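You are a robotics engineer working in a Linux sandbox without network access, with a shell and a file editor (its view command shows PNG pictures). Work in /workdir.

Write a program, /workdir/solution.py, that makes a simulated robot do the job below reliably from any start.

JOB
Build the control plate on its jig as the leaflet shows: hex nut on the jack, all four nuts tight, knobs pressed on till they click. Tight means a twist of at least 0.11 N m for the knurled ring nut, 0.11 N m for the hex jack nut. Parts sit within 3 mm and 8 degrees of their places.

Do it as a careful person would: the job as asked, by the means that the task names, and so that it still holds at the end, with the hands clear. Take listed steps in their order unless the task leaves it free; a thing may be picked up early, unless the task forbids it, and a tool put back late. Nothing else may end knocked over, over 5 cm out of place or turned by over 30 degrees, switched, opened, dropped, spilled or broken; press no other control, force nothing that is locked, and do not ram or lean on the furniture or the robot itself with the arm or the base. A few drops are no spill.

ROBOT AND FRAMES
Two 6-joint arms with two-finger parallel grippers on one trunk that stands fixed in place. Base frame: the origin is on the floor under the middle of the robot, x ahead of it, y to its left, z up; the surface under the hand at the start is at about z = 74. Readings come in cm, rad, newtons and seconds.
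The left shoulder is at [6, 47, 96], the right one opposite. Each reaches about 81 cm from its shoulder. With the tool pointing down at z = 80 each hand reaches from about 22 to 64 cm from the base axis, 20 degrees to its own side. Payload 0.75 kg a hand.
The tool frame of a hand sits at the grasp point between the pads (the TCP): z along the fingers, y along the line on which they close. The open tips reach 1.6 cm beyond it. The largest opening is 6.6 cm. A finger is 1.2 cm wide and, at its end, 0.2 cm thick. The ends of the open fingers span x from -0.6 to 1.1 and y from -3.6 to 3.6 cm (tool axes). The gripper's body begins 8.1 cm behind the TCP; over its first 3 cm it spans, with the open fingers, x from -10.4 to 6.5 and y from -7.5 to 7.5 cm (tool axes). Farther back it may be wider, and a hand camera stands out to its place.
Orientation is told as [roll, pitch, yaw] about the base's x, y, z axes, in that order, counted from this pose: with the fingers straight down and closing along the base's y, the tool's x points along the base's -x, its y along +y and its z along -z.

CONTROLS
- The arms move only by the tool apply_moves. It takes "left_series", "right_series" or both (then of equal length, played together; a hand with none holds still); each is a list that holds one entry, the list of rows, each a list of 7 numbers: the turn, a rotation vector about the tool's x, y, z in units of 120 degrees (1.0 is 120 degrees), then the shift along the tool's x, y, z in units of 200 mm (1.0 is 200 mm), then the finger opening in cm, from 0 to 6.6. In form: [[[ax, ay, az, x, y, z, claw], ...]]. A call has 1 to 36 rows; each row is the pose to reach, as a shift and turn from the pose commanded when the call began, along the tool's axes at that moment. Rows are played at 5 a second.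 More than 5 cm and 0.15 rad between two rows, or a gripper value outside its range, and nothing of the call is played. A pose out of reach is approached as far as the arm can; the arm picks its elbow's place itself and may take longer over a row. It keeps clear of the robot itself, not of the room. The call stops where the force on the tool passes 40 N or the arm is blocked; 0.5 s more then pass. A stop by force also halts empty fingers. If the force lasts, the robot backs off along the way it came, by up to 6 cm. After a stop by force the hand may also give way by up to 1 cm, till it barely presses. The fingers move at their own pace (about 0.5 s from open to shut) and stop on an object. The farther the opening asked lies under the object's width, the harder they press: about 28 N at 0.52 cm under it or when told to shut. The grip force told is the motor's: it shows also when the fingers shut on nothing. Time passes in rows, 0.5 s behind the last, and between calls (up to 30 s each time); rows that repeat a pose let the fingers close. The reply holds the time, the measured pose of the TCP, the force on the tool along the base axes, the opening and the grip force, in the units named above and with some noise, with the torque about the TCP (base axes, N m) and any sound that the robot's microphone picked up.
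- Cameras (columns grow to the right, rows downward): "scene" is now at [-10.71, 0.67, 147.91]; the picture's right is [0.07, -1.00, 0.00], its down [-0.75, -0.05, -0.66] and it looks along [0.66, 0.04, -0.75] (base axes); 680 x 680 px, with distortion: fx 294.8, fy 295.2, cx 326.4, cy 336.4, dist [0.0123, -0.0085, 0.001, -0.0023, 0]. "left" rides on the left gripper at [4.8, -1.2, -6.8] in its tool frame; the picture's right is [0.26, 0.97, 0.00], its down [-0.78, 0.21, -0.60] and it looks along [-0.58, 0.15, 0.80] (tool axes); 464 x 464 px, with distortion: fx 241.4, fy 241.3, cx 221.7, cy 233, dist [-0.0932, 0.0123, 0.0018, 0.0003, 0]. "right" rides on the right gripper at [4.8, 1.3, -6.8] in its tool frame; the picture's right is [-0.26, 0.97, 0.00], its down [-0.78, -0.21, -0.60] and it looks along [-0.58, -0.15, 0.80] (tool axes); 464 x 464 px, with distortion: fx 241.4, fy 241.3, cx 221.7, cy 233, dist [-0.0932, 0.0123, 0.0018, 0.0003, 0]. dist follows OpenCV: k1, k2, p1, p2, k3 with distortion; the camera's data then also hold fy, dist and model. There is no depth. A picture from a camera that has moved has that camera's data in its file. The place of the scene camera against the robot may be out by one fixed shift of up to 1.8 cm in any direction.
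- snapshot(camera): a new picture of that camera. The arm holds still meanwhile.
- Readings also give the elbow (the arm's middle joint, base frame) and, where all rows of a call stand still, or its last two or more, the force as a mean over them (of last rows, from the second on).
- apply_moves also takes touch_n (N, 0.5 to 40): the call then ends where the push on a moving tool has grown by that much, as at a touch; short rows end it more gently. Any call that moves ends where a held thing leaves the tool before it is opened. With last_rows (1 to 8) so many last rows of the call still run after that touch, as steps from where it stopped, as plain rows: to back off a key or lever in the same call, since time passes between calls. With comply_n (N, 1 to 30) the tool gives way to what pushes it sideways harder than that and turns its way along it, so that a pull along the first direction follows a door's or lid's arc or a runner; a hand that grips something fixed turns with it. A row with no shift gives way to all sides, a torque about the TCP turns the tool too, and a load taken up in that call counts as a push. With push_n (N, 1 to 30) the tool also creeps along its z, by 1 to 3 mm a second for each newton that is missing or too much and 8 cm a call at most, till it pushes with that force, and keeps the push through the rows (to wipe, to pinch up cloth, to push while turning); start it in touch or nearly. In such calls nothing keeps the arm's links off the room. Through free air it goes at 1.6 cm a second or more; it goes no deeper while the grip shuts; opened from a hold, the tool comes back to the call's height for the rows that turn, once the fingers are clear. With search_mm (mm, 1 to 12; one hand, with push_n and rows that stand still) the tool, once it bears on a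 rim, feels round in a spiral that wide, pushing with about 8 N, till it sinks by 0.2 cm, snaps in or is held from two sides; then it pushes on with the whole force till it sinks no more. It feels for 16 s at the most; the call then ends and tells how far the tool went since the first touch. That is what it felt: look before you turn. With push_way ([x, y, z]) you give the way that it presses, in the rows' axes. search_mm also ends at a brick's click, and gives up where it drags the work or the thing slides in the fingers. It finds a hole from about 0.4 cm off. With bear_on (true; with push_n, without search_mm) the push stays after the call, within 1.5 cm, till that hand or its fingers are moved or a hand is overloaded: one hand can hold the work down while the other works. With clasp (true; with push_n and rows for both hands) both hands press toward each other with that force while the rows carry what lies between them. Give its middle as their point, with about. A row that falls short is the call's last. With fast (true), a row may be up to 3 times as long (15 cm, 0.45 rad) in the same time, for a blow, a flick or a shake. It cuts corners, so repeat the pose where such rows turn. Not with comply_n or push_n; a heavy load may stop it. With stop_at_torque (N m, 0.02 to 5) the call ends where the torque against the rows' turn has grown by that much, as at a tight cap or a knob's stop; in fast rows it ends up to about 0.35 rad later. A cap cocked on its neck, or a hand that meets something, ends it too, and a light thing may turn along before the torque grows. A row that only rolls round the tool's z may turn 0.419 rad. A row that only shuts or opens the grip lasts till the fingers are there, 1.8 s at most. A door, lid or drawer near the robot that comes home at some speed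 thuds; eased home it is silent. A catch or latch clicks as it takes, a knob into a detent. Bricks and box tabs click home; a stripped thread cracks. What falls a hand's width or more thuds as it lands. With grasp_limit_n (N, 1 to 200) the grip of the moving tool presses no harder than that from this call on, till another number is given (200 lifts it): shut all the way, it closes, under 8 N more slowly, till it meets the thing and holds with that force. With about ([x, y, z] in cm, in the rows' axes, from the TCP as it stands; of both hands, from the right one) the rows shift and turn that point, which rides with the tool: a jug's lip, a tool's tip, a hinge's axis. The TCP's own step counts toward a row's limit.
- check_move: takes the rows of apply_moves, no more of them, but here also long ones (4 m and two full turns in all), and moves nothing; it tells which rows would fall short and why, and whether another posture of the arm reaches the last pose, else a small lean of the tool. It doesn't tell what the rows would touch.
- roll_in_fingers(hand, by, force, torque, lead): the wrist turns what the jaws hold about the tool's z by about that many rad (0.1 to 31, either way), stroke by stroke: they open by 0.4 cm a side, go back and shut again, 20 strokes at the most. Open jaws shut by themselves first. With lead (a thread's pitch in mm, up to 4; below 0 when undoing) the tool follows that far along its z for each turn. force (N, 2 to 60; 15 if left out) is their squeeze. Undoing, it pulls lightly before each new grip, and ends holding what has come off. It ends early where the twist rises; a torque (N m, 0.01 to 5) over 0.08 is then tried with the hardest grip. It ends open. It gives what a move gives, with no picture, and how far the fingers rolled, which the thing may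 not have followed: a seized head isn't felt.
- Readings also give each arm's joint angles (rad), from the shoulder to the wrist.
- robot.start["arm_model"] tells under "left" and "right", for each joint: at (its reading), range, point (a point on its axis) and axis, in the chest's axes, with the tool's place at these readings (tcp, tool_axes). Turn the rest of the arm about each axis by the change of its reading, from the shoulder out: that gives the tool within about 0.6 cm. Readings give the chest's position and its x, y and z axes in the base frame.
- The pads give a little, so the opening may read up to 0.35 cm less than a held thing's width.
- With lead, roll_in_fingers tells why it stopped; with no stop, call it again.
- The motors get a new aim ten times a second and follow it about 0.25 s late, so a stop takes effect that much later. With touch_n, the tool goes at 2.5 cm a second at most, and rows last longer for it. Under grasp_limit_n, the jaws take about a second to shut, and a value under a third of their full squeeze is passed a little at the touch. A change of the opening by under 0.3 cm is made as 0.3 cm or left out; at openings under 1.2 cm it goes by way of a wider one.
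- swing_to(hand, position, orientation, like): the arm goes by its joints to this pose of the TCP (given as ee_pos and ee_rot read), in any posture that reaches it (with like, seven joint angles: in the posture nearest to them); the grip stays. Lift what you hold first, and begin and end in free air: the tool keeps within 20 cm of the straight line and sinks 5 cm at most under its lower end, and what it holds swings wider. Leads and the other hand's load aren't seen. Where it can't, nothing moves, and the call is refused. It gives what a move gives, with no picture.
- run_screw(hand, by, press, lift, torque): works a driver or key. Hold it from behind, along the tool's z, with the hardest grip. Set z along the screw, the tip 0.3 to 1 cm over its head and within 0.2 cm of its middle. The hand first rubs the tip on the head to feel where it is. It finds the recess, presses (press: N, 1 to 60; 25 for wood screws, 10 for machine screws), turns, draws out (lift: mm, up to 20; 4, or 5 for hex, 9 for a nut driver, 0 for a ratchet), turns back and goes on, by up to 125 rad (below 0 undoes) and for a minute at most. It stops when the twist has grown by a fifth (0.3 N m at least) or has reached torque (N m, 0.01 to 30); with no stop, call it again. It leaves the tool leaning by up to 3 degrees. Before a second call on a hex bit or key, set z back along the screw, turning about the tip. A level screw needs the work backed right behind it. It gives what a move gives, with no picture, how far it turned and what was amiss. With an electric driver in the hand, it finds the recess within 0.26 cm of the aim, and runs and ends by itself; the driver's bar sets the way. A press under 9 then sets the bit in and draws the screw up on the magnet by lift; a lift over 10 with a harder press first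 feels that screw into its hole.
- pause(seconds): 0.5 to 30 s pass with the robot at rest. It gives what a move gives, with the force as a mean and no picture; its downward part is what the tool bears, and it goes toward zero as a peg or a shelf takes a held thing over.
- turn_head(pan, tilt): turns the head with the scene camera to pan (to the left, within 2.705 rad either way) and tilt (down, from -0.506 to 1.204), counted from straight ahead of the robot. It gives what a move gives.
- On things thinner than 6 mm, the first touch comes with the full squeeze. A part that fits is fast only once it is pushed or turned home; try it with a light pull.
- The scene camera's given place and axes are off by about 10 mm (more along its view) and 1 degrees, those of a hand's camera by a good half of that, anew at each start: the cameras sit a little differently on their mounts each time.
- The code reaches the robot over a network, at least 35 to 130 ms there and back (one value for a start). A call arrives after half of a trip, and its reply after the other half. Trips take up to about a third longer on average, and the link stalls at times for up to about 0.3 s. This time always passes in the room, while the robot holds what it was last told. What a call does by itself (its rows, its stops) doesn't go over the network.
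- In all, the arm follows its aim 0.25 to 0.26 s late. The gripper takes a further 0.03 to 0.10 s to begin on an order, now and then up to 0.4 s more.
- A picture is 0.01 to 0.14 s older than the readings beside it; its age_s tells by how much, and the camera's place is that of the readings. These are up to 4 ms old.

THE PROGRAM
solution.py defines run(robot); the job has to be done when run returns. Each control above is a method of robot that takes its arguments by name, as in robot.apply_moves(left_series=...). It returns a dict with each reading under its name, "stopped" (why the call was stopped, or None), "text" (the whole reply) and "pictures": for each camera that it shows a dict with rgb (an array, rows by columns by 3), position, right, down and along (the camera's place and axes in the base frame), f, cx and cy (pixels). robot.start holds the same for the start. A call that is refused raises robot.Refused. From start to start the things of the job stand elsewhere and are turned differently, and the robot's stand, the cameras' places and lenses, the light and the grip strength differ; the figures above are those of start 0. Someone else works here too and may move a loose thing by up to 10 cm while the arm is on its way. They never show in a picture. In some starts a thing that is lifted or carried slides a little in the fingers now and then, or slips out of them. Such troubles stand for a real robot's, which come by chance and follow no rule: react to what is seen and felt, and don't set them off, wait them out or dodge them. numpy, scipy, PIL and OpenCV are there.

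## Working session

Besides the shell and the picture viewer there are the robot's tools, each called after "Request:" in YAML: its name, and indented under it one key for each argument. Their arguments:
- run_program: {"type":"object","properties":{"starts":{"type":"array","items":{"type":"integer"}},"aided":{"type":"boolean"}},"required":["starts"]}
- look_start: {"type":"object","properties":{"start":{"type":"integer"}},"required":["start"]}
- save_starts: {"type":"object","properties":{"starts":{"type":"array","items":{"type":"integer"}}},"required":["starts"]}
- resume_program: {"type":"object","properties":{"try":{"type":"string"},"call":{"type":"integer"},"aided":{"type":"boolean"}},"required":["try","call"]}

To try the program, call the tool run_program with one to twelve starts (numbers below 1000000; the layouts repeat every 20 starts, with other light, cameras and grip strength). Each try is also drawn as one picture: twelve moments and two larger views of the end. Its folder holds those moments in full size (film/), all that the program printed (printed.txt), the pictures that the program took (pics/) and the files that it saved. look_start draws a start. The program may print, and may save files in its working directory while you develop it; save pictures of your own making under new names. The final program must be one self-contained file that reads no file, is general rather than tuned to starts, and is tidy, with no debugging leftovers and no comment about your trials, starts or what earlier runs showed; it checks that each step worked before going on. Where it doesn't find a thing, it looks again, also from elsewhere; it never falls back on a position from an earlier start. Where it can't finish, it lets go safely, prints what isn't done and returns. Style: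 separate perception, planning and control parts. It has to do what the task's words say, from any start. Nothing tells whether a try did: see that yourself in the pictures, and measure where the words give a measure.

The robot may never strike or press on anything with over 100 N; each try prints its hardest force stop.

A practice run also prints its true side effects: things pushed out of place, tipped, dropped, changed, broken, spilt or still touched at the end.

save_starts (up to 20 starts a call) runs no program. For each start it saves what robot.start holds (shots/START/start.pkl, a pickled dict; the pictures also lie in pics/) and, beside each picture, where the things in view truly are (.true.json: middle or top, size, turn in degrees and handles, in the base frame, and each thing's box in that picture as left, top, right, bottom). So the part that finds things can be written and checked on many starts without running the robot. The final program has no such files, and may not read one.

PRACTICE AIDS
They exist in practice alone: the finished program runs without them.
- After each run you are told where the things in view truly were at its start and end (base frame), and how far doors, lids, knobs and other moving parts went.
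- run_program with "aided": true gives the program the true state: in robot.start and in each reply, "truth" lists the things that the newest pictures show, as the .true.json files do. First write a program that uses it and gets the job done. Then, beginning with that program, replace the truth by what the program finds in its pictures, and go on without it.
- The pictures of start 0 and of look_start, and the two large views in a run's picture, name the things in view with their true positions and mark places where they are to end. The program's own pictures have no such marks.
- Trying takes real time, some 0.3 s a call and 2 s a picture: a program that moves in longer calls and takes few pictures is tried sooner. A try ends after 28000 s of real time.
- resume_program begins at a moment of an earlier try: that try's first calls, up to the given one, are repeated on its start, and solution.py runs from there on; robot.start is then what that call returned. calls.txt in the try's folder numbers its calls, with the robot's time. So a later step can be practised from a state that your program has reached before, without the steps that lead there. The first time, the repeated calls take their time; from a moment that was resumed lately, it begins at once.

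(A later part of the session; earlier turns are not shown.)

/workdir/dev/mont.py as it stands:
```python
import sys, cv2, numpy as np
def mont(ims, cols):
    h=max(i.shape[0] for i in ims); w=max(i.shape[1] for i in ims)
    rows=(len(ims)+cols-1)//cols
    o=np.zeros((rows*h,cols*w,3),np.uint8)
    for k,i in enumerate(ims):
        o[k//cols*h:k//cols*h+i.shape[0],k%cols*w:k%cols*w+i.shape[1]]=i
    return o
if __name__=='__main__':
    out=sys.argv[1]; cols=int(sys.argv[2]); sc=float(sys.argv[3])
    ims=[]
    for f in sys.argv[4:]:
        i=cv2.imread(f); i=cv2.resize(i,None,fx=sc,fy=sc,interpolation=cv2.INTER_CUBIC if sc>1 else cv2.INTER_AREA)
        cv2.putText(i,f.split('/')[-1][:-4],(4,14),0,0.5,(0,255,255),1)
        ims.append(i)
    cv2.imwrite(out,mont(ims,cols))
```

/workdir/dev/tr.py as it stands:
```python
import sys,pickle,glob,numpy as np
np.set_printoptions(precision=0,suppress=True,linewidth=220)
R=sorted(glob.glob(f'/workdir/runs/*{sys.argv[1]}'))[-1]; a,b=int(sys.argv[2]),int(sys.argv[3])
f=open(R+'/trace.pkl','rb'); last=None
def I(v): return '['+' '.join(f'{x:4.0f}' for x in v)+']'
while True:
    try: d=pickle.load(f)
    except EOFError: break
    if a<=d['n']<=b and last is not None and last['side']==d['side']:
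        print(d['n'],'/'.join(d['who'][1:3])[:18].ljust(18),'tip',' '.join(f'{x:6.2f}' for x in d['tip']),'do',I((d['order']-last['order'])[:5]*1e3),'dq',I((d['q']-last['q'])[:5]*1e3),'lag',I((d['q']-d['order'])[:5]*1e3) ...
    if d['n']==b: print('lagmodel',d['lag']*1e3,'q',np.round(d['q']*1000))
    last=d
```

Request:
resume_program:
  try: "041_start166"
  call: 575

```text
start 166: the program ran to its end; ended at 1366 s after 529 calls; force stops 0; side effects: none; picture: runs/044_start166/film.png
truly, at the start (base frame, cm): control pot middle [31.7, 24.4, 75.6], turned -170.0 degrees; control pot middle [33.5, 10.1, 75.6], turned -15.0 degrees; control pot middle [33.7, 33.5, 75.6], turned -82.0 degrees; jack socket middle [28.9, 12.9, 75.5], turned 168.0 degrees; bare control plate middle [57.0, 10.0, 75.8], turned -90.0 degrees; brass washer middle [42.2, -7.8, 74.6], turned 91.0 degrees; brass washer middle [47.6, -7.5, 74.6], turned 84.0 degrees; brass washer middle [51.2, -5.9, 75.7], turned 90.0 degrees; brass washer middle [55.6, -7.1, 75.2], turned 111.0 degrees; knurled ring nut middle [42.4, -11.5, 75.8], turned 90.0 degrees; knurled ring nut middle [46.8, -11.5, 75.8], turned 90.0 degrees; knurled ring nut middle [51.2, -11.5, 75.8], turned 90.0 degrees; hex jack nut middle [55.6, -11.5, 75.8], turned 90.0 degrees; cream dome knob middle [51.4, 29.2, 74.9], turned 65.0 degrees; cream dome knob middle [55.4, 41.3, 74.9], turned 134.0 degrees; cream dome knob middle [36.8, 17.6, 74.9], turned -152.0 degrees
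truly, at the end (base frame, cm): control pot middle [43.9, 11.8, 78.2], turned -88.0 degrees; control pot middle [44.4, 7.8, 77.9], turned -88.0 degrees; control pot middle [44.1, 16.2, 77.5], turned -93.0 degrees; jack socket middle [45.0, 3.6, 76.4], turned 88.0 degrees; bare control plate middle [44.5, 9.8, 77.7], turned -90.0 degrees; brass washer middle [38.3, 16.2, 74.1], turned 147.0 degrees; brass washer middle [44.5, 11.9, 78.1], turned 97.0 degrees; brass washer middle [45.1, 7.8, 77.7], turned 90.0 degrees; brass washer middle [62.2, 4.8, 74.1], turned -66.0 degrees; knurled ring nut middle [44.6, 11.8, 78.4], turned 89.0 degrees; knurled ring nut middle [45.1, 7.8, 78.3], turned -31.0 degrees; knurled ring nut middle [51.2, -11.5, 75.8], turned 90.0 degrees; hex jack nut middle [55.6, -11.5, 75.8], turned 90.0 degrees; cream dome knob middle [51.4, 29.2, 74.9], turned 65.0 degrees; cream dome knob middle [55.4, 41.3, 74.9], turned 134.0 degrees; cream dome knob middle [36.8, 17.6, 74.9], turned -152.0 degrees
] 1.65 27.0 854.3
6 A [ 0.1  -2.15  3.46] -> [-0.   -0.04 -0.02] 1.58 27.2 861.8
7 B [-0.06 -1.94  3.29] -> [ 0.05 -0.    0.02] 1.65 26.7 867.4
8 C [-0.05 -2.11  3.45] -> [ 0.02  0.05 -0.03] 1.58 27.0 878.7
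9 A [-0.07 -1.98  3.3 ] -> [ 0.1  -0.05 -0.03] 1.65 27.3 887.6
10 B [-0.05 -2.07  3.47] -> [ 0.01  0.01 -0.01] 1.58 27.0 894.7
11 C [ 0.02 -2.15  3.46] -> [-0.01  0.01 -0.01] 1.58 27.2 903.0
12 A [-0.04 -2.03  3.47] -> [-0.02  0.02 -0.01] 1.58 27.1 916.3
13 B [ 0.02 -2.1   3.45] -> [-0.01  0.02 -0.  ] 1.58 26.9 925.0
14 C [ 0.06 -2.15  3.47] -> [-0.01 -0.   -0.02] 1.58 26.8 940.2
15 A [-0.03 -2.09  3.41] -> [0.06 0.04 0.01] 1.58 27.1 948.7
16 B [ 0.05 -2.17  3.46] -> [-0.02  0.02 -0.01] 1.56 27.2 958.9
17 C [ 0.01 -2.11  3.46] -> [0. 0. 0.] 1.56 27.2 969.3
18 A [-0.07 -2.03  3.42] -> [ 0.11 -0.06  0.03] 1.58 26.8 977.9
19 B [ 0.04 -2.02  3.47] -> [ 0.01 -0.06 -0.03] 1.56 27.3 989.8
20 C [-0.17 -1.9   3.4 ] -> [ 0.66 -0.27  1.11] 0.0 21.7 997.5
21 A [ 0.1  -2.12  3.84] -> [ 0.04 -0.    0.  ] 1.65 27.2 1012.4
22 B [ 0.1  -2.18  3.82] -> [-0.05  0.02 -0.  ] 1.65 26.8 1027.8
23 C [ 0.15 -2.15  3.77] -> [-0.09 -0.05 -0.02] 1.65 27.0 1044.5
24 A [ 0.03 -2.08  3.76] -> [-0.07  0.03  0.01] 1.65 27.2 1058.5
25 B [ 0.03 -2.17  3.73] -> [-0.02 -0.13  0.04] 1.65 27.5 1073.4
26 C [-0.02 -2.14  3.74] -> [0.02 0.01 0.02] 1.65 27.4 1088.5
27 A [ 0.01 -2.21  3.71] -> [ 0.01 -0.05  0.01] 1.65 27.2 1103.2
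28 B [ 0.05 -2.12  3.75] -> [-0.04 -0.02 -0.  ] 1.65 27.2 1118.3
29 C [-0.17 -2.14  3.74] -> [0.13 0.08 0.  ] 1.65 27.0 1133.9
30 A [ 0.1  -2.16  3.73] -> [-0.09 -0.05  0.02] 1.65 27.1 1148.4
31 B [ 0.03 -2.15  3.74] -> [ 0.02 -0.01  0.  ] 1.65 26.9 1162.4
32 C [-0.03 -2.21  3.74] -> [0.02 0.02 0.03] 1.65 26.6 1177.8
33 A [-0.   -2.16  3.73] -> [ 0.03 -0.    0.01] 1.65 26.8 1192.1
34 B [ 0.01 -2.11  3.76] -> [ 0.07  0.   -0.01] 1.65 26.8 1206.3
35 C [ 0.12 -2.12  3.75] -> [-0.04 -0.04  0.01] 1.65 26.8 1221.7
36 A [-0.09 -2.1   3.74] -> [0.17 0.1  0.05] 1.61 27.0 1236.7
37 B [-0.01 -2.16  3.73] -> [0.06 0.07 0.01] 1.65 26.6 1250.8
38 C [ 0.19 -2.01  3.7 ] -> [ 0.05 -0.02  0.  ] 2.26 24.2 1276.0
39 A [-0.02 -2.17  3.75] -> [ 0.07  0.06 -0.01] 1.65 27.0 1290.3
40 B [-0.01 -2.14  3.75] -> [0.04 0.03 0.  ] 1.65 27.6 1304.5
41 C [ 0.19 -2.1   3.74] -> [-0.14 -0.04  0.02] 1.65 26.9 1319.5
42 A [-0.   -2.15  3.75] -> [0.03 0.07 0.01] 1.65 27.2 1334.0
43 B [ 0.05 -2.15  3.73] -> [-0.05  0.07  0.03] 1.65 27.0 1348.4
44 C [ 0.17 -2.1   3.73] -> [-0.1  -0.14 -0.01] 1.65 26.7 1363.8
```

```bash
cd /workdir && for s in 163 164 165 167 169 172; do echo "== $s"; grep -n -B5 -A1 "TROUBLE" runs/041_start$s/log.txt | grep -v station | sed -e 's/  */ /g' -e 's/\[ /[/g' -e 's/\["left joints.*\]", /.../' -e 's/\["right joints.*\]", /.../' | cut -c1-250; done
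```

```text
== 163
89-[139] plan jack 0.406 right [7.093 -7.056 -0.001] 9.017 False True [0. -6.3 0.78]
91-[141] seen jack 0.726 [-0.009 0.008 0. 0. -0. -0.005]
92-[144] glide 2 [-0.078 -0.035 0.139]
93-[145] grip [-0.078 -0.035 0.139] 1.470 23.200 [7.29 -6.88 2.307]
94:[145] TROUBLE the fingers missed the jack
95-[148] TASK fetch jack -6.300 t 243.800 cpu 33 real 286
== 164
42-[63] plan pot 0.670 right [-12.973 -0.481 0.001] 9.003 False True [0. 6.3 1.8]
44-[65] found [-12.973 -0.481 0. ] [('pot', [-13.0, -0.5, 0.0], 130, 0, 0.64)]
45-[65] plan pot 0.691 right [-12.951 -0.518 0.001] 12.016 False True [0. 6.3 1.8]
46-[67] seen pot 0.027 [-0.318 -0.106 0. 0. 0. -0.019]
47:[67] TROUBLE the pot is no longer where it was
48-[70] TASK fetch pot 6.300 t 121.000 cpu 26 real 166
== 165
579-[1010] found [-10.002 10.48 0. ] [('knob', [-10.0, 10.4, -0.0], 0, 0, 0.64)]
580-[1010] plan knob 0.000 right [-9.954 10.448 -0.001] 0.010 False True [0. -2.1 4.25]
582-[1012] seen knob 0.600 [0.001 0.017 -0.001 0. -0. 0.016]
583-[1021] glide 8 [-0.095 -0.054 -0.312]
584:[1021] TROUBLE the fingers did not get down round the knob
585-[1024] TASK fetch knob -2.100 t 1459.200 cpu 79 real 2285
== 167
181-[273] sink 2 0.307 [-0.048 -0.084 -0.327] [-2.6 -2.3 6.2]
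182-[274] grip [-0.016 -0.061 0.027] 1.620 33.300 [-2.735 -17.474 0.634]
184-[275] held washer 0.772 0.772 [0.002 0.056 0.024 0.008 -0.003 0.001]
185-[276] TEXT right stopped in row 3 (right hand): the held thing left the tool; the commanded pose is now the measured one ...'stopped in row 3 (right hand): the held thing left the tool; the commanded pose is now the measured one']
186:[276] TROUBLE the arm was stopped
--
197-[294] sink 3 0.374 [-0.114 -0.04 -0.347] [-4.7 -8.5 13. ]
198-[295] grip [0.026 0.09 0.047] 1.620 33.000 [-2.677 -17.349 0.662]
200-[296] held washer 0.785 0.785 [0.044 0.136 0.067 0.009 0.002 -0.004]
201-[297] TEXT right stopped in row 3 (right hand): the held thing left the tool; the commanded pose is now the measured one ...'stopped in row 3 (right hand): the held thing left the tool; the commanded pose is now the measured one']
202:[297] TROUBLE the arm was stopped
== 169
255-[410] sink 2 0.339 [-0.095 0.011 -0.314] [0.6 0. 10.9]
256-[411] grip [0.014 0.04 0.014] 1.620 33.000 [2.479 -17.33 0.587]
258-[412] held washer 0.597 0.597 [-0.052 0.12 0.042 0.007 0.004 -0.001]
259-[413] TEXT right stopped in row 3 (right hand): the held thing left the tool; the commanded pose is now the measured one ...'stopped in row 3 (right hand): the held thing left the tool; the commanded pose is now the measured one']
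260:[413] TROUBLE the arm was stopped
--
271-[429] sink 3 0.395 [-0.059 0.046 -0.356] [0.8 -0.6 10.6]
272-[430] grip [-0.115 0.064 0.056] 1.620 33.000 [2.744 -17.002 0.606]
274-[431] held washer 0.759 0.759 [0.043 -0.06 0.023 -0.005 -0.005 -0. ]
275-[432] TEXT right stopped in row 3 (right hand): the held thing left the tool; the commanded pose is now the measured one ...'stopped in row 3 (right hand): the held thing left the tool; the commanded pose is now the measured one']
276:[432] TROUBLE the arm was stopped
== 172
207-[317] sink 3 0.391 [-0.051 -0.014 -0.354] [-4.5 -4.1 11.9]
208-[318] grip [-0.019 0.009 0.054] 1.650 33.300 [6.336 -17.577 0.528]
210-[319] held washer 0.702 0.738 [-0.015 -0.023 0.13 0.008 -0.003 0. ]
211-[321] TEXT right stopped in row 3 (right hand): the held thing left the tool; the commanded pose is now the measured one ...'stopped in row 3 (right hand): the held thing left the tool; the commanded pose is now the measured one']
212:[321] TROUBLE the arm was stopped
--
573-[987] found [-10.815 6.235 0. ] [('knob', [-10.9, 6.2, -0.0], -2, 0, 0.6)]
574-[987] plan knob 0.029 right [-10.868 6.233 -0.002] 2.998 False True [0. -2.1 4.25]
576-[989] seen knob 0.573 [-0. 0.028 -0.005 -0. 0. -0.012]
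577-[998] glide 8 [-0.047 -0.108 -0.306]
578:[998] TROUBLE the fingers did not get down round the knob
579-[1001] TASK fetch knob -2.100 t 1371.300 cpu 76 real 2163
```

```bash
cd /workdir && python3 dev/tr.py 041_start165 1011 1023; python3 dev/tr.py 041_start172 988 999;  python3 dev/tr.py 041_start163 140 146; python3 dev/mont.py /tmp/m.png 4 1 runs/041_start165/o1012_seen.jpg runs/041_start172/o0989_seen.jpg runs/041_start163/o0141_seen.jpg runs/041_start163/o015*_seen.jpg
```

```text
1011 follow/move        tip  -9.81  10.39   2.78 do [ -12   59   37    1  -88] dq [ -14   69   13    3  -75] lag [   3   15  -10   -2    7] u [   0   10   10] F [   0    1    3] 3.59 
1013 follow/move        tip  -9.99  10.49   1.20 do [   7   30    7    0  -42] dq [   3   24   12    2  -41] lag [  -0    9   -6    1    7] u [  10   10   10] F [   1    2    2] 3.59 
1014 nudge/glide        tip  -9.94  10.46   0.77 do [  -0    9   -0   -4   -8] dq [   0    6    5   -4  -13] lag [   1    6   -1   -0    3] u [  10   10   10] F [   1    2    3] 3.59 
1015 nudge/glide        tip -10.00  10.35   0.44 do [   0    4   -0    2   -4] dq [   0    3    6    0   -7] lag [   1    5    4   -3   -1] u [  10   10   10] F [   2    3    2] 3.59 
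1016 nudge/glide        tip -10.04  10.33   0.36 do [   0    1   -0    1   -6] dq [   0    2   -0    0    1] lag [   1    6    4   -3    7] u [  10   10   10] F [  -3   -6    2] 3.59 
1017 nudge/glide        tip -10.03  10.35   0.14 do [  -0    0   -0   -2   -7] dq [   0    5   -2   -0   -3] lag [   1   11    2   -1   11] u [  10   10   10] F [  -4  -10    4] 3.59 
1018 follow/move        tip  -9.94  10.51   1.19 do [  -5  -10  -15    3   19] dq [  -1  -20    1    2   10] lag [   5    1   19   -2    2] u [   0   10    0] F [  -5  -10    3] 3.59 
1019 nudge/glide        tip  -9.85  10.53   0.74 do [  -0    9   -0   -2   -6] dq [  -1   11   -5    0   -6] lag [   4    3   14   -0    2] u [   0   10    0] F [  -6   -9    3] 3.59 
1020 nudge/glide        tip  -9.83  10.53   0.70 do [   0    4    0    4    7] dq [  -1    3   -5    0    5] lag [   3    3    9   -5    0] u [   0   10    0] F [  -4   -6    2] 3.59 
1021 nudge/glide        tip  -9.86  10.52   0.66 do [   0    3    0    4    2] dq [  -0    1   -1    1    2] lag [   3    1    8   -7   -0] u [   1   10    0] F [   1    0    3] 3.59 
1022 relax/let_go       tip  -9.93  10.46   0.58 do [   1  -24    0   -7    3] dq [   0    2   -0    1    2] lag [   3   26    7    1   -1] u [   2    4    0] F [  -1   -2    0] 3.59 
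1023 grip/let_go        tip  -9.88  10.44   0.58 do [   0    0    0    0    0] dq [  -0   -1    2   -2   -3] lag [   3   25   10   -1   -4] u [   5    5    5] F [   3    3   -1] 4.81 
lagmodel [[-0.  4. -2. -2. -7. -0.]
 [ 5. 45. 17.  1.  1.  3.]] q [1079. -470.  940.   33. 1142.   30.]
988 follow/move        tip -10.90   6.28   2.82 do [  -4  -14  174    2 -202] dq [  -4   -9  152    3 -190] lag [   4   10   -5   -2    5] u [   0   10   10] F [  -1   -2    2] 3.57 
990 follow/move        tip -10.85   6.30   0.97 do [  -0   29    4    0  -36] dq [  -1   34   -4    0  -29] lag [   3   15  -12   -2   13] u [   0   10   10] F [  -1   -2    3] 3.57 
991 nudge/glide        tip -10.84   6.28   0.68 do [   0    6   -0    0   -7] dq [  -0    2    7    0  -10] lag [   3   11   -6   -2   10] u [   0   10   10] F [  -2   -3    2] 3.57 
992 nudge/glide        tip -10.86   6.23   0.45 do [   0    3   -0    1   -5] dq [   0    6   -4   -0    2] lag [   3   14   -9   -3   16] u [   0   10   10] F [  -4   -8    2] 3.57 
993 nudge/glide        tip -10.82   6.27   0.07 do [   0    1   -0    1   -6] dq [  -1   -1   15    0  -24] lag [   2   13    6   -4   -2] u [   0   10   10] F [   4    6    5] 3.60 
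994 follow/move        tip -10.82   6.33   0.61 do [   2  -10  -14   -6   11] dq [   1   -9   -1   -0    8] lag [   1   14   18    3   -4] u [  10   10    0] F [  -2   -3   -0] 3.57 
995 nudge/glide        tip -10.78   6.41   0.71 do [   0    4   -0    4   -3] dq [  -0   -0   -3    0    0] lag [   0   10   15   -1   -0] u [  10   10    0] F [  -5  -12    2] 3.57 
996 nudge/glide        tip -10.78   6.43   0.71 do [   0    3    0    1    4] dq [   0    1   -2   -0    1] lag [   1    8   13   -2   -4] u [  10   10    0] F [   2    4    2] 3.57 
997 nudge/glide        tip -10.83   6.37   0.68 do [   0    3    0    1    3] dq [  -0    2   -3    2    6] lag [   0    7   11   -0   -1] u [  10   10    0] F [  -4  -12    2] 3.57 
998 nudge/glide        tip -10.79   6.44   0.67 do [  -0    3    0   -3   -4] dq [   1    1   -2   -2   -2] lag [   1    6    9    1    1] u [  10   10    0] F [  -2   -2    2] 3.57 
999 relax/let_go       tip -10.71   6.39   0.79 do [  -1  -22    3    1    1] dq [  -0    0   -5   -3    7] lag [   1   28    1   -3    8] u [   4    2    3] F [  -5  -10    0] 3.57 
lagmodel [[ 1. 13. -4. -2. -2. -0.]
 [ 3. 43. 15.  2.  2.  2.]] q [1139. -327.  649.   42. 1210.  -28.]
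140 follow/move        tip   7.25  -7.03   4.02 do [  -9   25   68    8 -134] dq [  -5   43   19   13 -104] lag [   1   15  -14    1   14] u [   0   10   10] F [   3    4    3] 2.54 
142 follow/move        tip   7.12  -6.98   2.96 do [   8   10   13   -6  -28] dq [   4    7   23   -4  -33] lag [  -3   12   -4    3   10] u [  10   10   10] F [  -0   -0    3] 2.54 
143 nudge/glide        tip   7.17  -6.99   2.59 do [  -0    5   -0   -1  -11] dq [  -0    7   -2   -1   -5] lag [  -4   14   -6    3   15] u [  10   10   10] F [  -8   -7    2] 2.54 
144 nudge/glide        tip   7.32  -6.87   2.34 do [   0    2   -0    4   -7] dq [   1    2    6   -2  -19] lag [  -3   15   -0   -3    3] u [  10   10   10] F [   6    4    2] 2.54 
145 grip/pick          tip   7.29  -6.88   2.31 do [   0    0    0    0    0] dq [   0    1   -1   -0    2] lag [  -3   16   -1   -3    5] u [  10   10   10] F [  -3   -3    1] 1.47 
146 relax/let_go       tip   7.27  -6.92   2.30 do [  -2   -7   -9   -3    6] dq [  -0   -0    0    0    2] lag [  -1   23    8    0    1] u [   4    7    4] F [   1    2   -1] 1.47 
lagmodel [[-3. 10. -4. -2. -8. -1.]
 [ 2. 36. 19.  3.  6.  1.]] q [ 695. -306.  557.   53. 1171.  -21.]
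```

View /tmp/m.png

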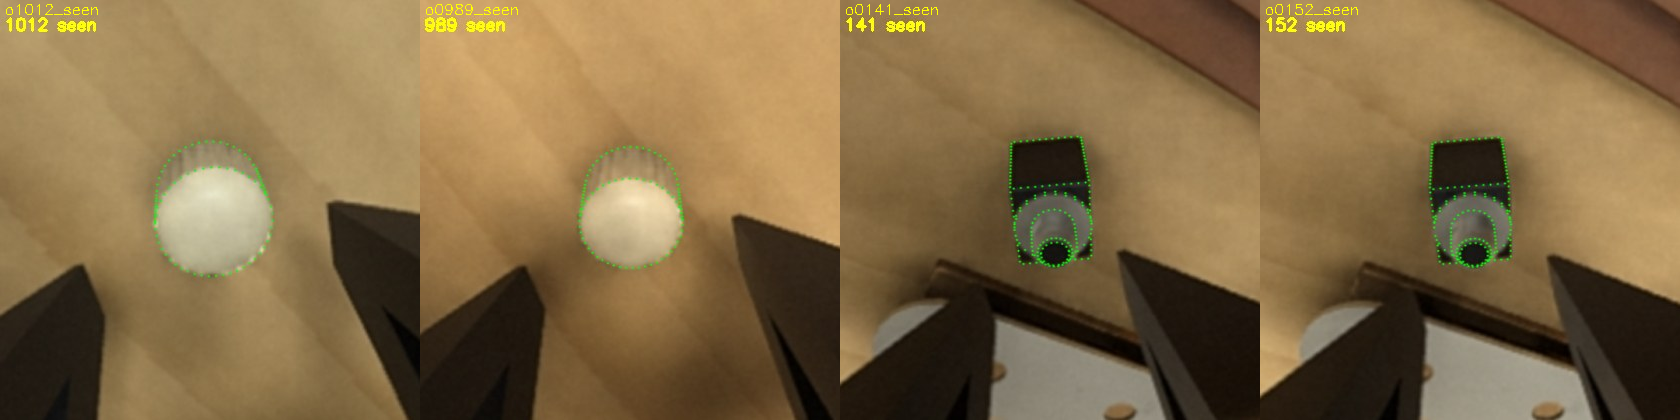

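```bash
cd /workdir && python3 dev/tr.py 041_start163 655 662; python3 dev/tr.py 034_start128 693 700;  python3 dev/tr.py 041_start164 886 905; python3 dev/tr.py 035_start162 853 862
```

```text
655 nudge/glide        tip  -0.10   1.85   3.70 do [  -0   48    0   -7   -0] dq [  -4    3    3   -1   -5] lag [   2   21  -18    5   10] u [   0   10   10] F [  -8    9    2] 2.58 
656 nudge/glide        tip  -0.11   1.89   3.60 do [   0    0    0   10    0] dq [   0   -2    7   -0   -5] lag [   2   19  -11   -5    5] u [   0   10   10] F [   3   -5    2] 2.58 
657 clamp/take_nut     tip   0.01   1.95   3.56 do [   0    3    1    0    0] dq [  -0    0    1    6   -3] lag [   2   16  -12    1    2] u [   0   10   10] F [  12  -14   10] 1.57 
658 follow/turn_nut    tip  -0.20   2.25   3.53 do [   0    0    0   -6  -23] dq [  -0   -7   15   -4  -28] lag [   2    9    3    3   -3] u [   0   10   10] F [ -13   14    2] 1.57 
659 follow/turn_nut    tip   0.12   2.17   3.50 do [   0    0    0   -6   27] dq [  -0    8  -16   -7   28] lag [   1   18  -12    2   -2] u [   0   10   10] F [  -6    7    1] 1.57 
660 follow/turn_nut    tip   0.13   2.09   3.49 do [   0    0    0    3    2] dq [  -0    3   -5    4    5] lag [   1   20  -18    3    0] u [   0   10   10] F [  -3    2    2] 1.57 
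661 relax/screw_down   tip   0.34   1.82   4.17 do [  -0  -13  -23    1   -0] dq [   0   -5  -13   -1    3] lag [   1   28   -8    1    4] u [   0    7    0] F [ -10   12   -1] 2.58 
693 nudge/glide        tip   0.02   2.11   3.72 do [   0    2    0    1    4] dq [   0   -0    2    5    9] lag [   2   21  -11    2    7] u [   0   10    0] F [  -5    6    1] 2.58 
694 nudge/glide        tip   0.10   1.88   3.58 do [  -0    1   -0   -6  -12] dq [   0    7  -10   -5   -5] lag [   3   27  -21    3   14] u [   0   10    0] F [   1   -2    2] 2.58 
695 clamp/take_nut     tip   0.06   1.82   3.53 do [   0    3    1    0    0] dq [  -1   -3    7   -2   -7] lag [   2   21  -15    2    7] u [   0   10    1] F [  -9   12    3] 1.56 
696 follow/turn_nut    tip  -0.26   2.27   3.49 do [   0    0    0   -3   -9] dq [   0   -1    3   -4  -11] lag [   2   20  -12    1    5] u [   0   10    1] F [  -7    9    2] 1.56 
697 follow/turn_nut    tip   0.20   2.13   3.45 do [   0    0    0   -0   15] dq [  -1   11  -21   -2   25] lag [   1   32  -33   -1   15] u [   0   10    1] F [  -4    4    2] 1.56 
698 follow/turn_nut    tip   0.20   2.03   3.43 do [   0    0    0    1    1] dq [   0    2   -4    1    3] lag [   1   34  -37   -1   18] u [   0   10    1] F [  -4    5    3] 1.56 
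699 relax/screw_down   tip   0.64   1.76   4.57 do [   1   -5  -36   -2   14] dq [   3    0  -39   -1   22] lag [   3   39  -40   -0   26] u [   2    9    0] F [  -9   12    0] 2.58 
886 follow/move        tip   0.02   6.74   4.68 do [  16  -63    9  -33  -10] dq [  13  -29   15  -29  -11] lag [  -3   53   -3    5    8] u [  10    0   10] F [  14   13   -3] 2.66 
887 nudge/glide        tip  -0.14   6.51   4.12 do [  -0   49    0   -5    3] dq [   1    1   15   -5   -6] lag [  -2    5   12    5   -0] u [  10   10   10] F [   1    1    2] 2.66 
888 nudge/glide        tip  -0.10   6.38   3.77 do [  -0    4   -0   -2   -6] dq [   0    5    1   -6   -3] lag [  -2    7   13    1    3] u [  10   10   10] F [  -5   -5    2] 2.66 
889 clamp/take_nut     tip  -0.08   6.40   3.73 do [   0    3    1   -0    0] dq [   0    0    1   -1   -3] lag [  -1    4   13    1   -1] u [  10   10   10] F [ -14  -13    2] 1.56 
890 follow/turn_nut    tip   0.21   6.27   3.65 do [  65    0    0 -234   -7] dq [  62   10  -15 -232    5] lag [  -5   14   -2    2   12] u [  10   10   10] F [  -0   -1    6] 1.56 
891 relax/screw_down   tip   0.42   6.53   4.36 do [  -5  -17   -8    2    8] dq [   1   -2  -19   -2    9] lag [   1   30  -13   -2   13] u [   0    6    0] F [  -7   -7    0] 2.56 
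892 follow/take_nut    tip  -0.49   6.24   3.96 do [ -76    0    0  281   38] dq [ -75    3    6  276   31] lag [   2   32   -8   -7    5] u [   0    5    5] F [   5    5   -1] 2.56 
893 nudge/glide        tip  -0.17   6.31   3.43 do [  -0   23   -0   -7  -25] dq [  -2    9    1   -1  -21] lag [   0   18   -7   -2   10] u [   0   10    4] F [   7    6    2] 2.56 
894 follow/move        tip   0.04   6.64   4.47 do [  15  -60   11  -36  -13] dq [  14  -27   18  -35  -18] lag [  -2   51    0   -1    5] u [  10    0   10] F [  18   16   -2] 2.56 
895 nudge/glide        tip  -0.18   6.42   3.94 do [  -0   46    0   -1    2] dq [  -0   -2   21    0   -9] lag [  -2    3   22    1   -6] u [  10   10   10] F [   7    6    2] 2.56 
896 nudge/glide        tip  -0.11   6.50   3.76 do [  -0    2   -0   -0   -9] dq [  -0    9  -13    2    3] lag [  -2   10    9    3    6] u [  10   10   10] F [ -13  -12    1] 2.56 
897 nudge/glide        tip  -0.09   6.53   3.77 do [  -0    1   -0   -1   -3] dq [   0    0   -0   -1   -2] lag [  -2    9    8    3    8] u [  10   10    9] F [  -4   -5    2] 2.56 
898 nudge/glide        tip  -0.09   6.53   3.75 do [  -0    1   -0   -2   -1] dq [   0    0    0    0   -0] lag [  -2    8    8    5    9] u [  10   10    9] F [  -4   -4    2] 2.56 
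899 clamp/take_nut     tip  -0.03   6.56   3.71 do [   0    3    1   -0    0] dq [   1   -0    2   -4   -5] lag [  -0    5    9    1    3] u [  10   10   10] F [ -12  -11    5] 1.56 
900 follow/turn_nut    tip   0.32   6.22   3.64 do [  65    0    0 -243    4] dq [  60    3   -2 -237    0] lag [  -5    8    8    6   -0] u [  10   10   10] F [  -1   -1    5] 1.56 
901 relax/screw_down   tip   0.48   6.60   4.39 do [  -5  -22    3    7   -4] dq [   1    2  -28    4   14] lag [   2   33  -23    4   18] u [   0    4   10] F [   6    6    1] 2.56 
902 follow/take_nut    tip  -0.44   5.85   3.43 do [ -75    0    0  288   51] dq [ -80    2   24  274   24] lag [  -3   35    1  -10   -8] u [   0    5    5] F [   7    4   -2] 2.60 
903 follow/move        tip  -0.02   6.38   4.05 do [  15   14   -2  -45  -39] dq [  13   -1  -20  -32   -8] lag [  -5   20  -16    3   22] u [  10   10   10] F [  -8   -7    2] 2.56 
904 nudge/glide        tip  -0.07   6.70   4.01 do [   0    4   -0    9   -6] dq [   3   -0    3    3  -12] lag [  -2   16  -13   -2   16] u [  10   10   10] F [   0    0    3] 2.56 
905 nudge/glide        tip  -0.13   6.52   3.62 do [  -0    3    0   -9    7] dq [   0    1   10   -5   -5] lag [  -2   14   -3    2    4] u [  10   10   10] F [   1    0    2] 2.56 
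lagmodel [[-4.  9. -1. -2.  4. -3.]
 [ 3. 52.  5.  2.  9.  1.]] q [  742.  -239.   383.   130.  1317. -1093.]
853 nudge/glide        tip   0.02   2.31   3.89 do [   0    3   -0    2   -2] dq [  -0   -2    6    0   -8] lag [   2   12   -3   -9   14] u [   0   10    0] F [  -5   -4    3] 2.58 
854 nudge/glide        tip  -0.09   2.39   3.51 do [   0    1    0    2    0] dq [  -1    3    8    9  -10] lag [   1   14    5   -1    3] u [   0   10    0] F [   6    7    1] 2.58 
855 clamp/take_nut     tip  -0.05   2.41   3.56 do [   0    3    1   -0    0] dq [  -0   -2    2    1   -3] lag [   1    9    6   -1   -0] u [   0   10    7] F [ -12  -10    2] 1.57 
856 follow/turn_nut    tip   0.35   2.07   3.57 do [  72    0    0 -262    2] dq [  69   -1    4 -266   -4] lag [  -1    9    9   -5   -6] u [  10   10    7] F [   8    6    6] 1.55 
857 relax/screw_down   tip   0.53   2.41   4.47 do [  -1  -21   -4   -3   -4] dq [   0   -3  -23    4   12] lag [   0   26   -9    3   10] u [   7    5    0] F [ -12  -14    0] 2.65 
858 follow/take_nut    tip  -0.53   2.05   4.25 do [ -79    0    0  304   44] dq [ -80   -2    7  295   40] lag [  -1   25   -2   -6    6] u [   0    5    5] F [  10    6    4] 2.67 
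859 nudge/glide        tip  -0.17   2.15   3.38 do [  -0   24   -0  -10  -29] dq [  -1   12    6   -5  -33] lag [  -2   12    4   -1    2] u [   0   10    4] F [  13   10    9] 2.69 
860 follow/move        tip   0.10   2.44   4.65 do [  14  -64    8  -40   -6] dq [  13  -24    4  -38   -5] lag [  -3   52    0    1    4] u [  10    0   10] F [  16   16   -2] 2.65 
861 nudge/glide        tip  -0.10   2.26   4.15 do [  -0   49    0   -0    3] dq [   0    2   13   -1   -4] lag [  -3    5   13    1   -3] u [  10   10   10] F [ -10  -10    2] 2.65 
862 nudge/glide        tip  -0.07   2.31   3.63 do [  -0    3   -0   -0   -8] dq [   0   19  -21    1    6] lag [  -3   20   -7    2   11] u [  10   10   10] F [   5    4    2] 2.65 
lagmodel [[-3.  7.  9. -4. -2. -0.]
 [ 3. 52. 15.  2. -1.  4.]] q [ 766. -230.  369.   98. 1285. -974.]
```

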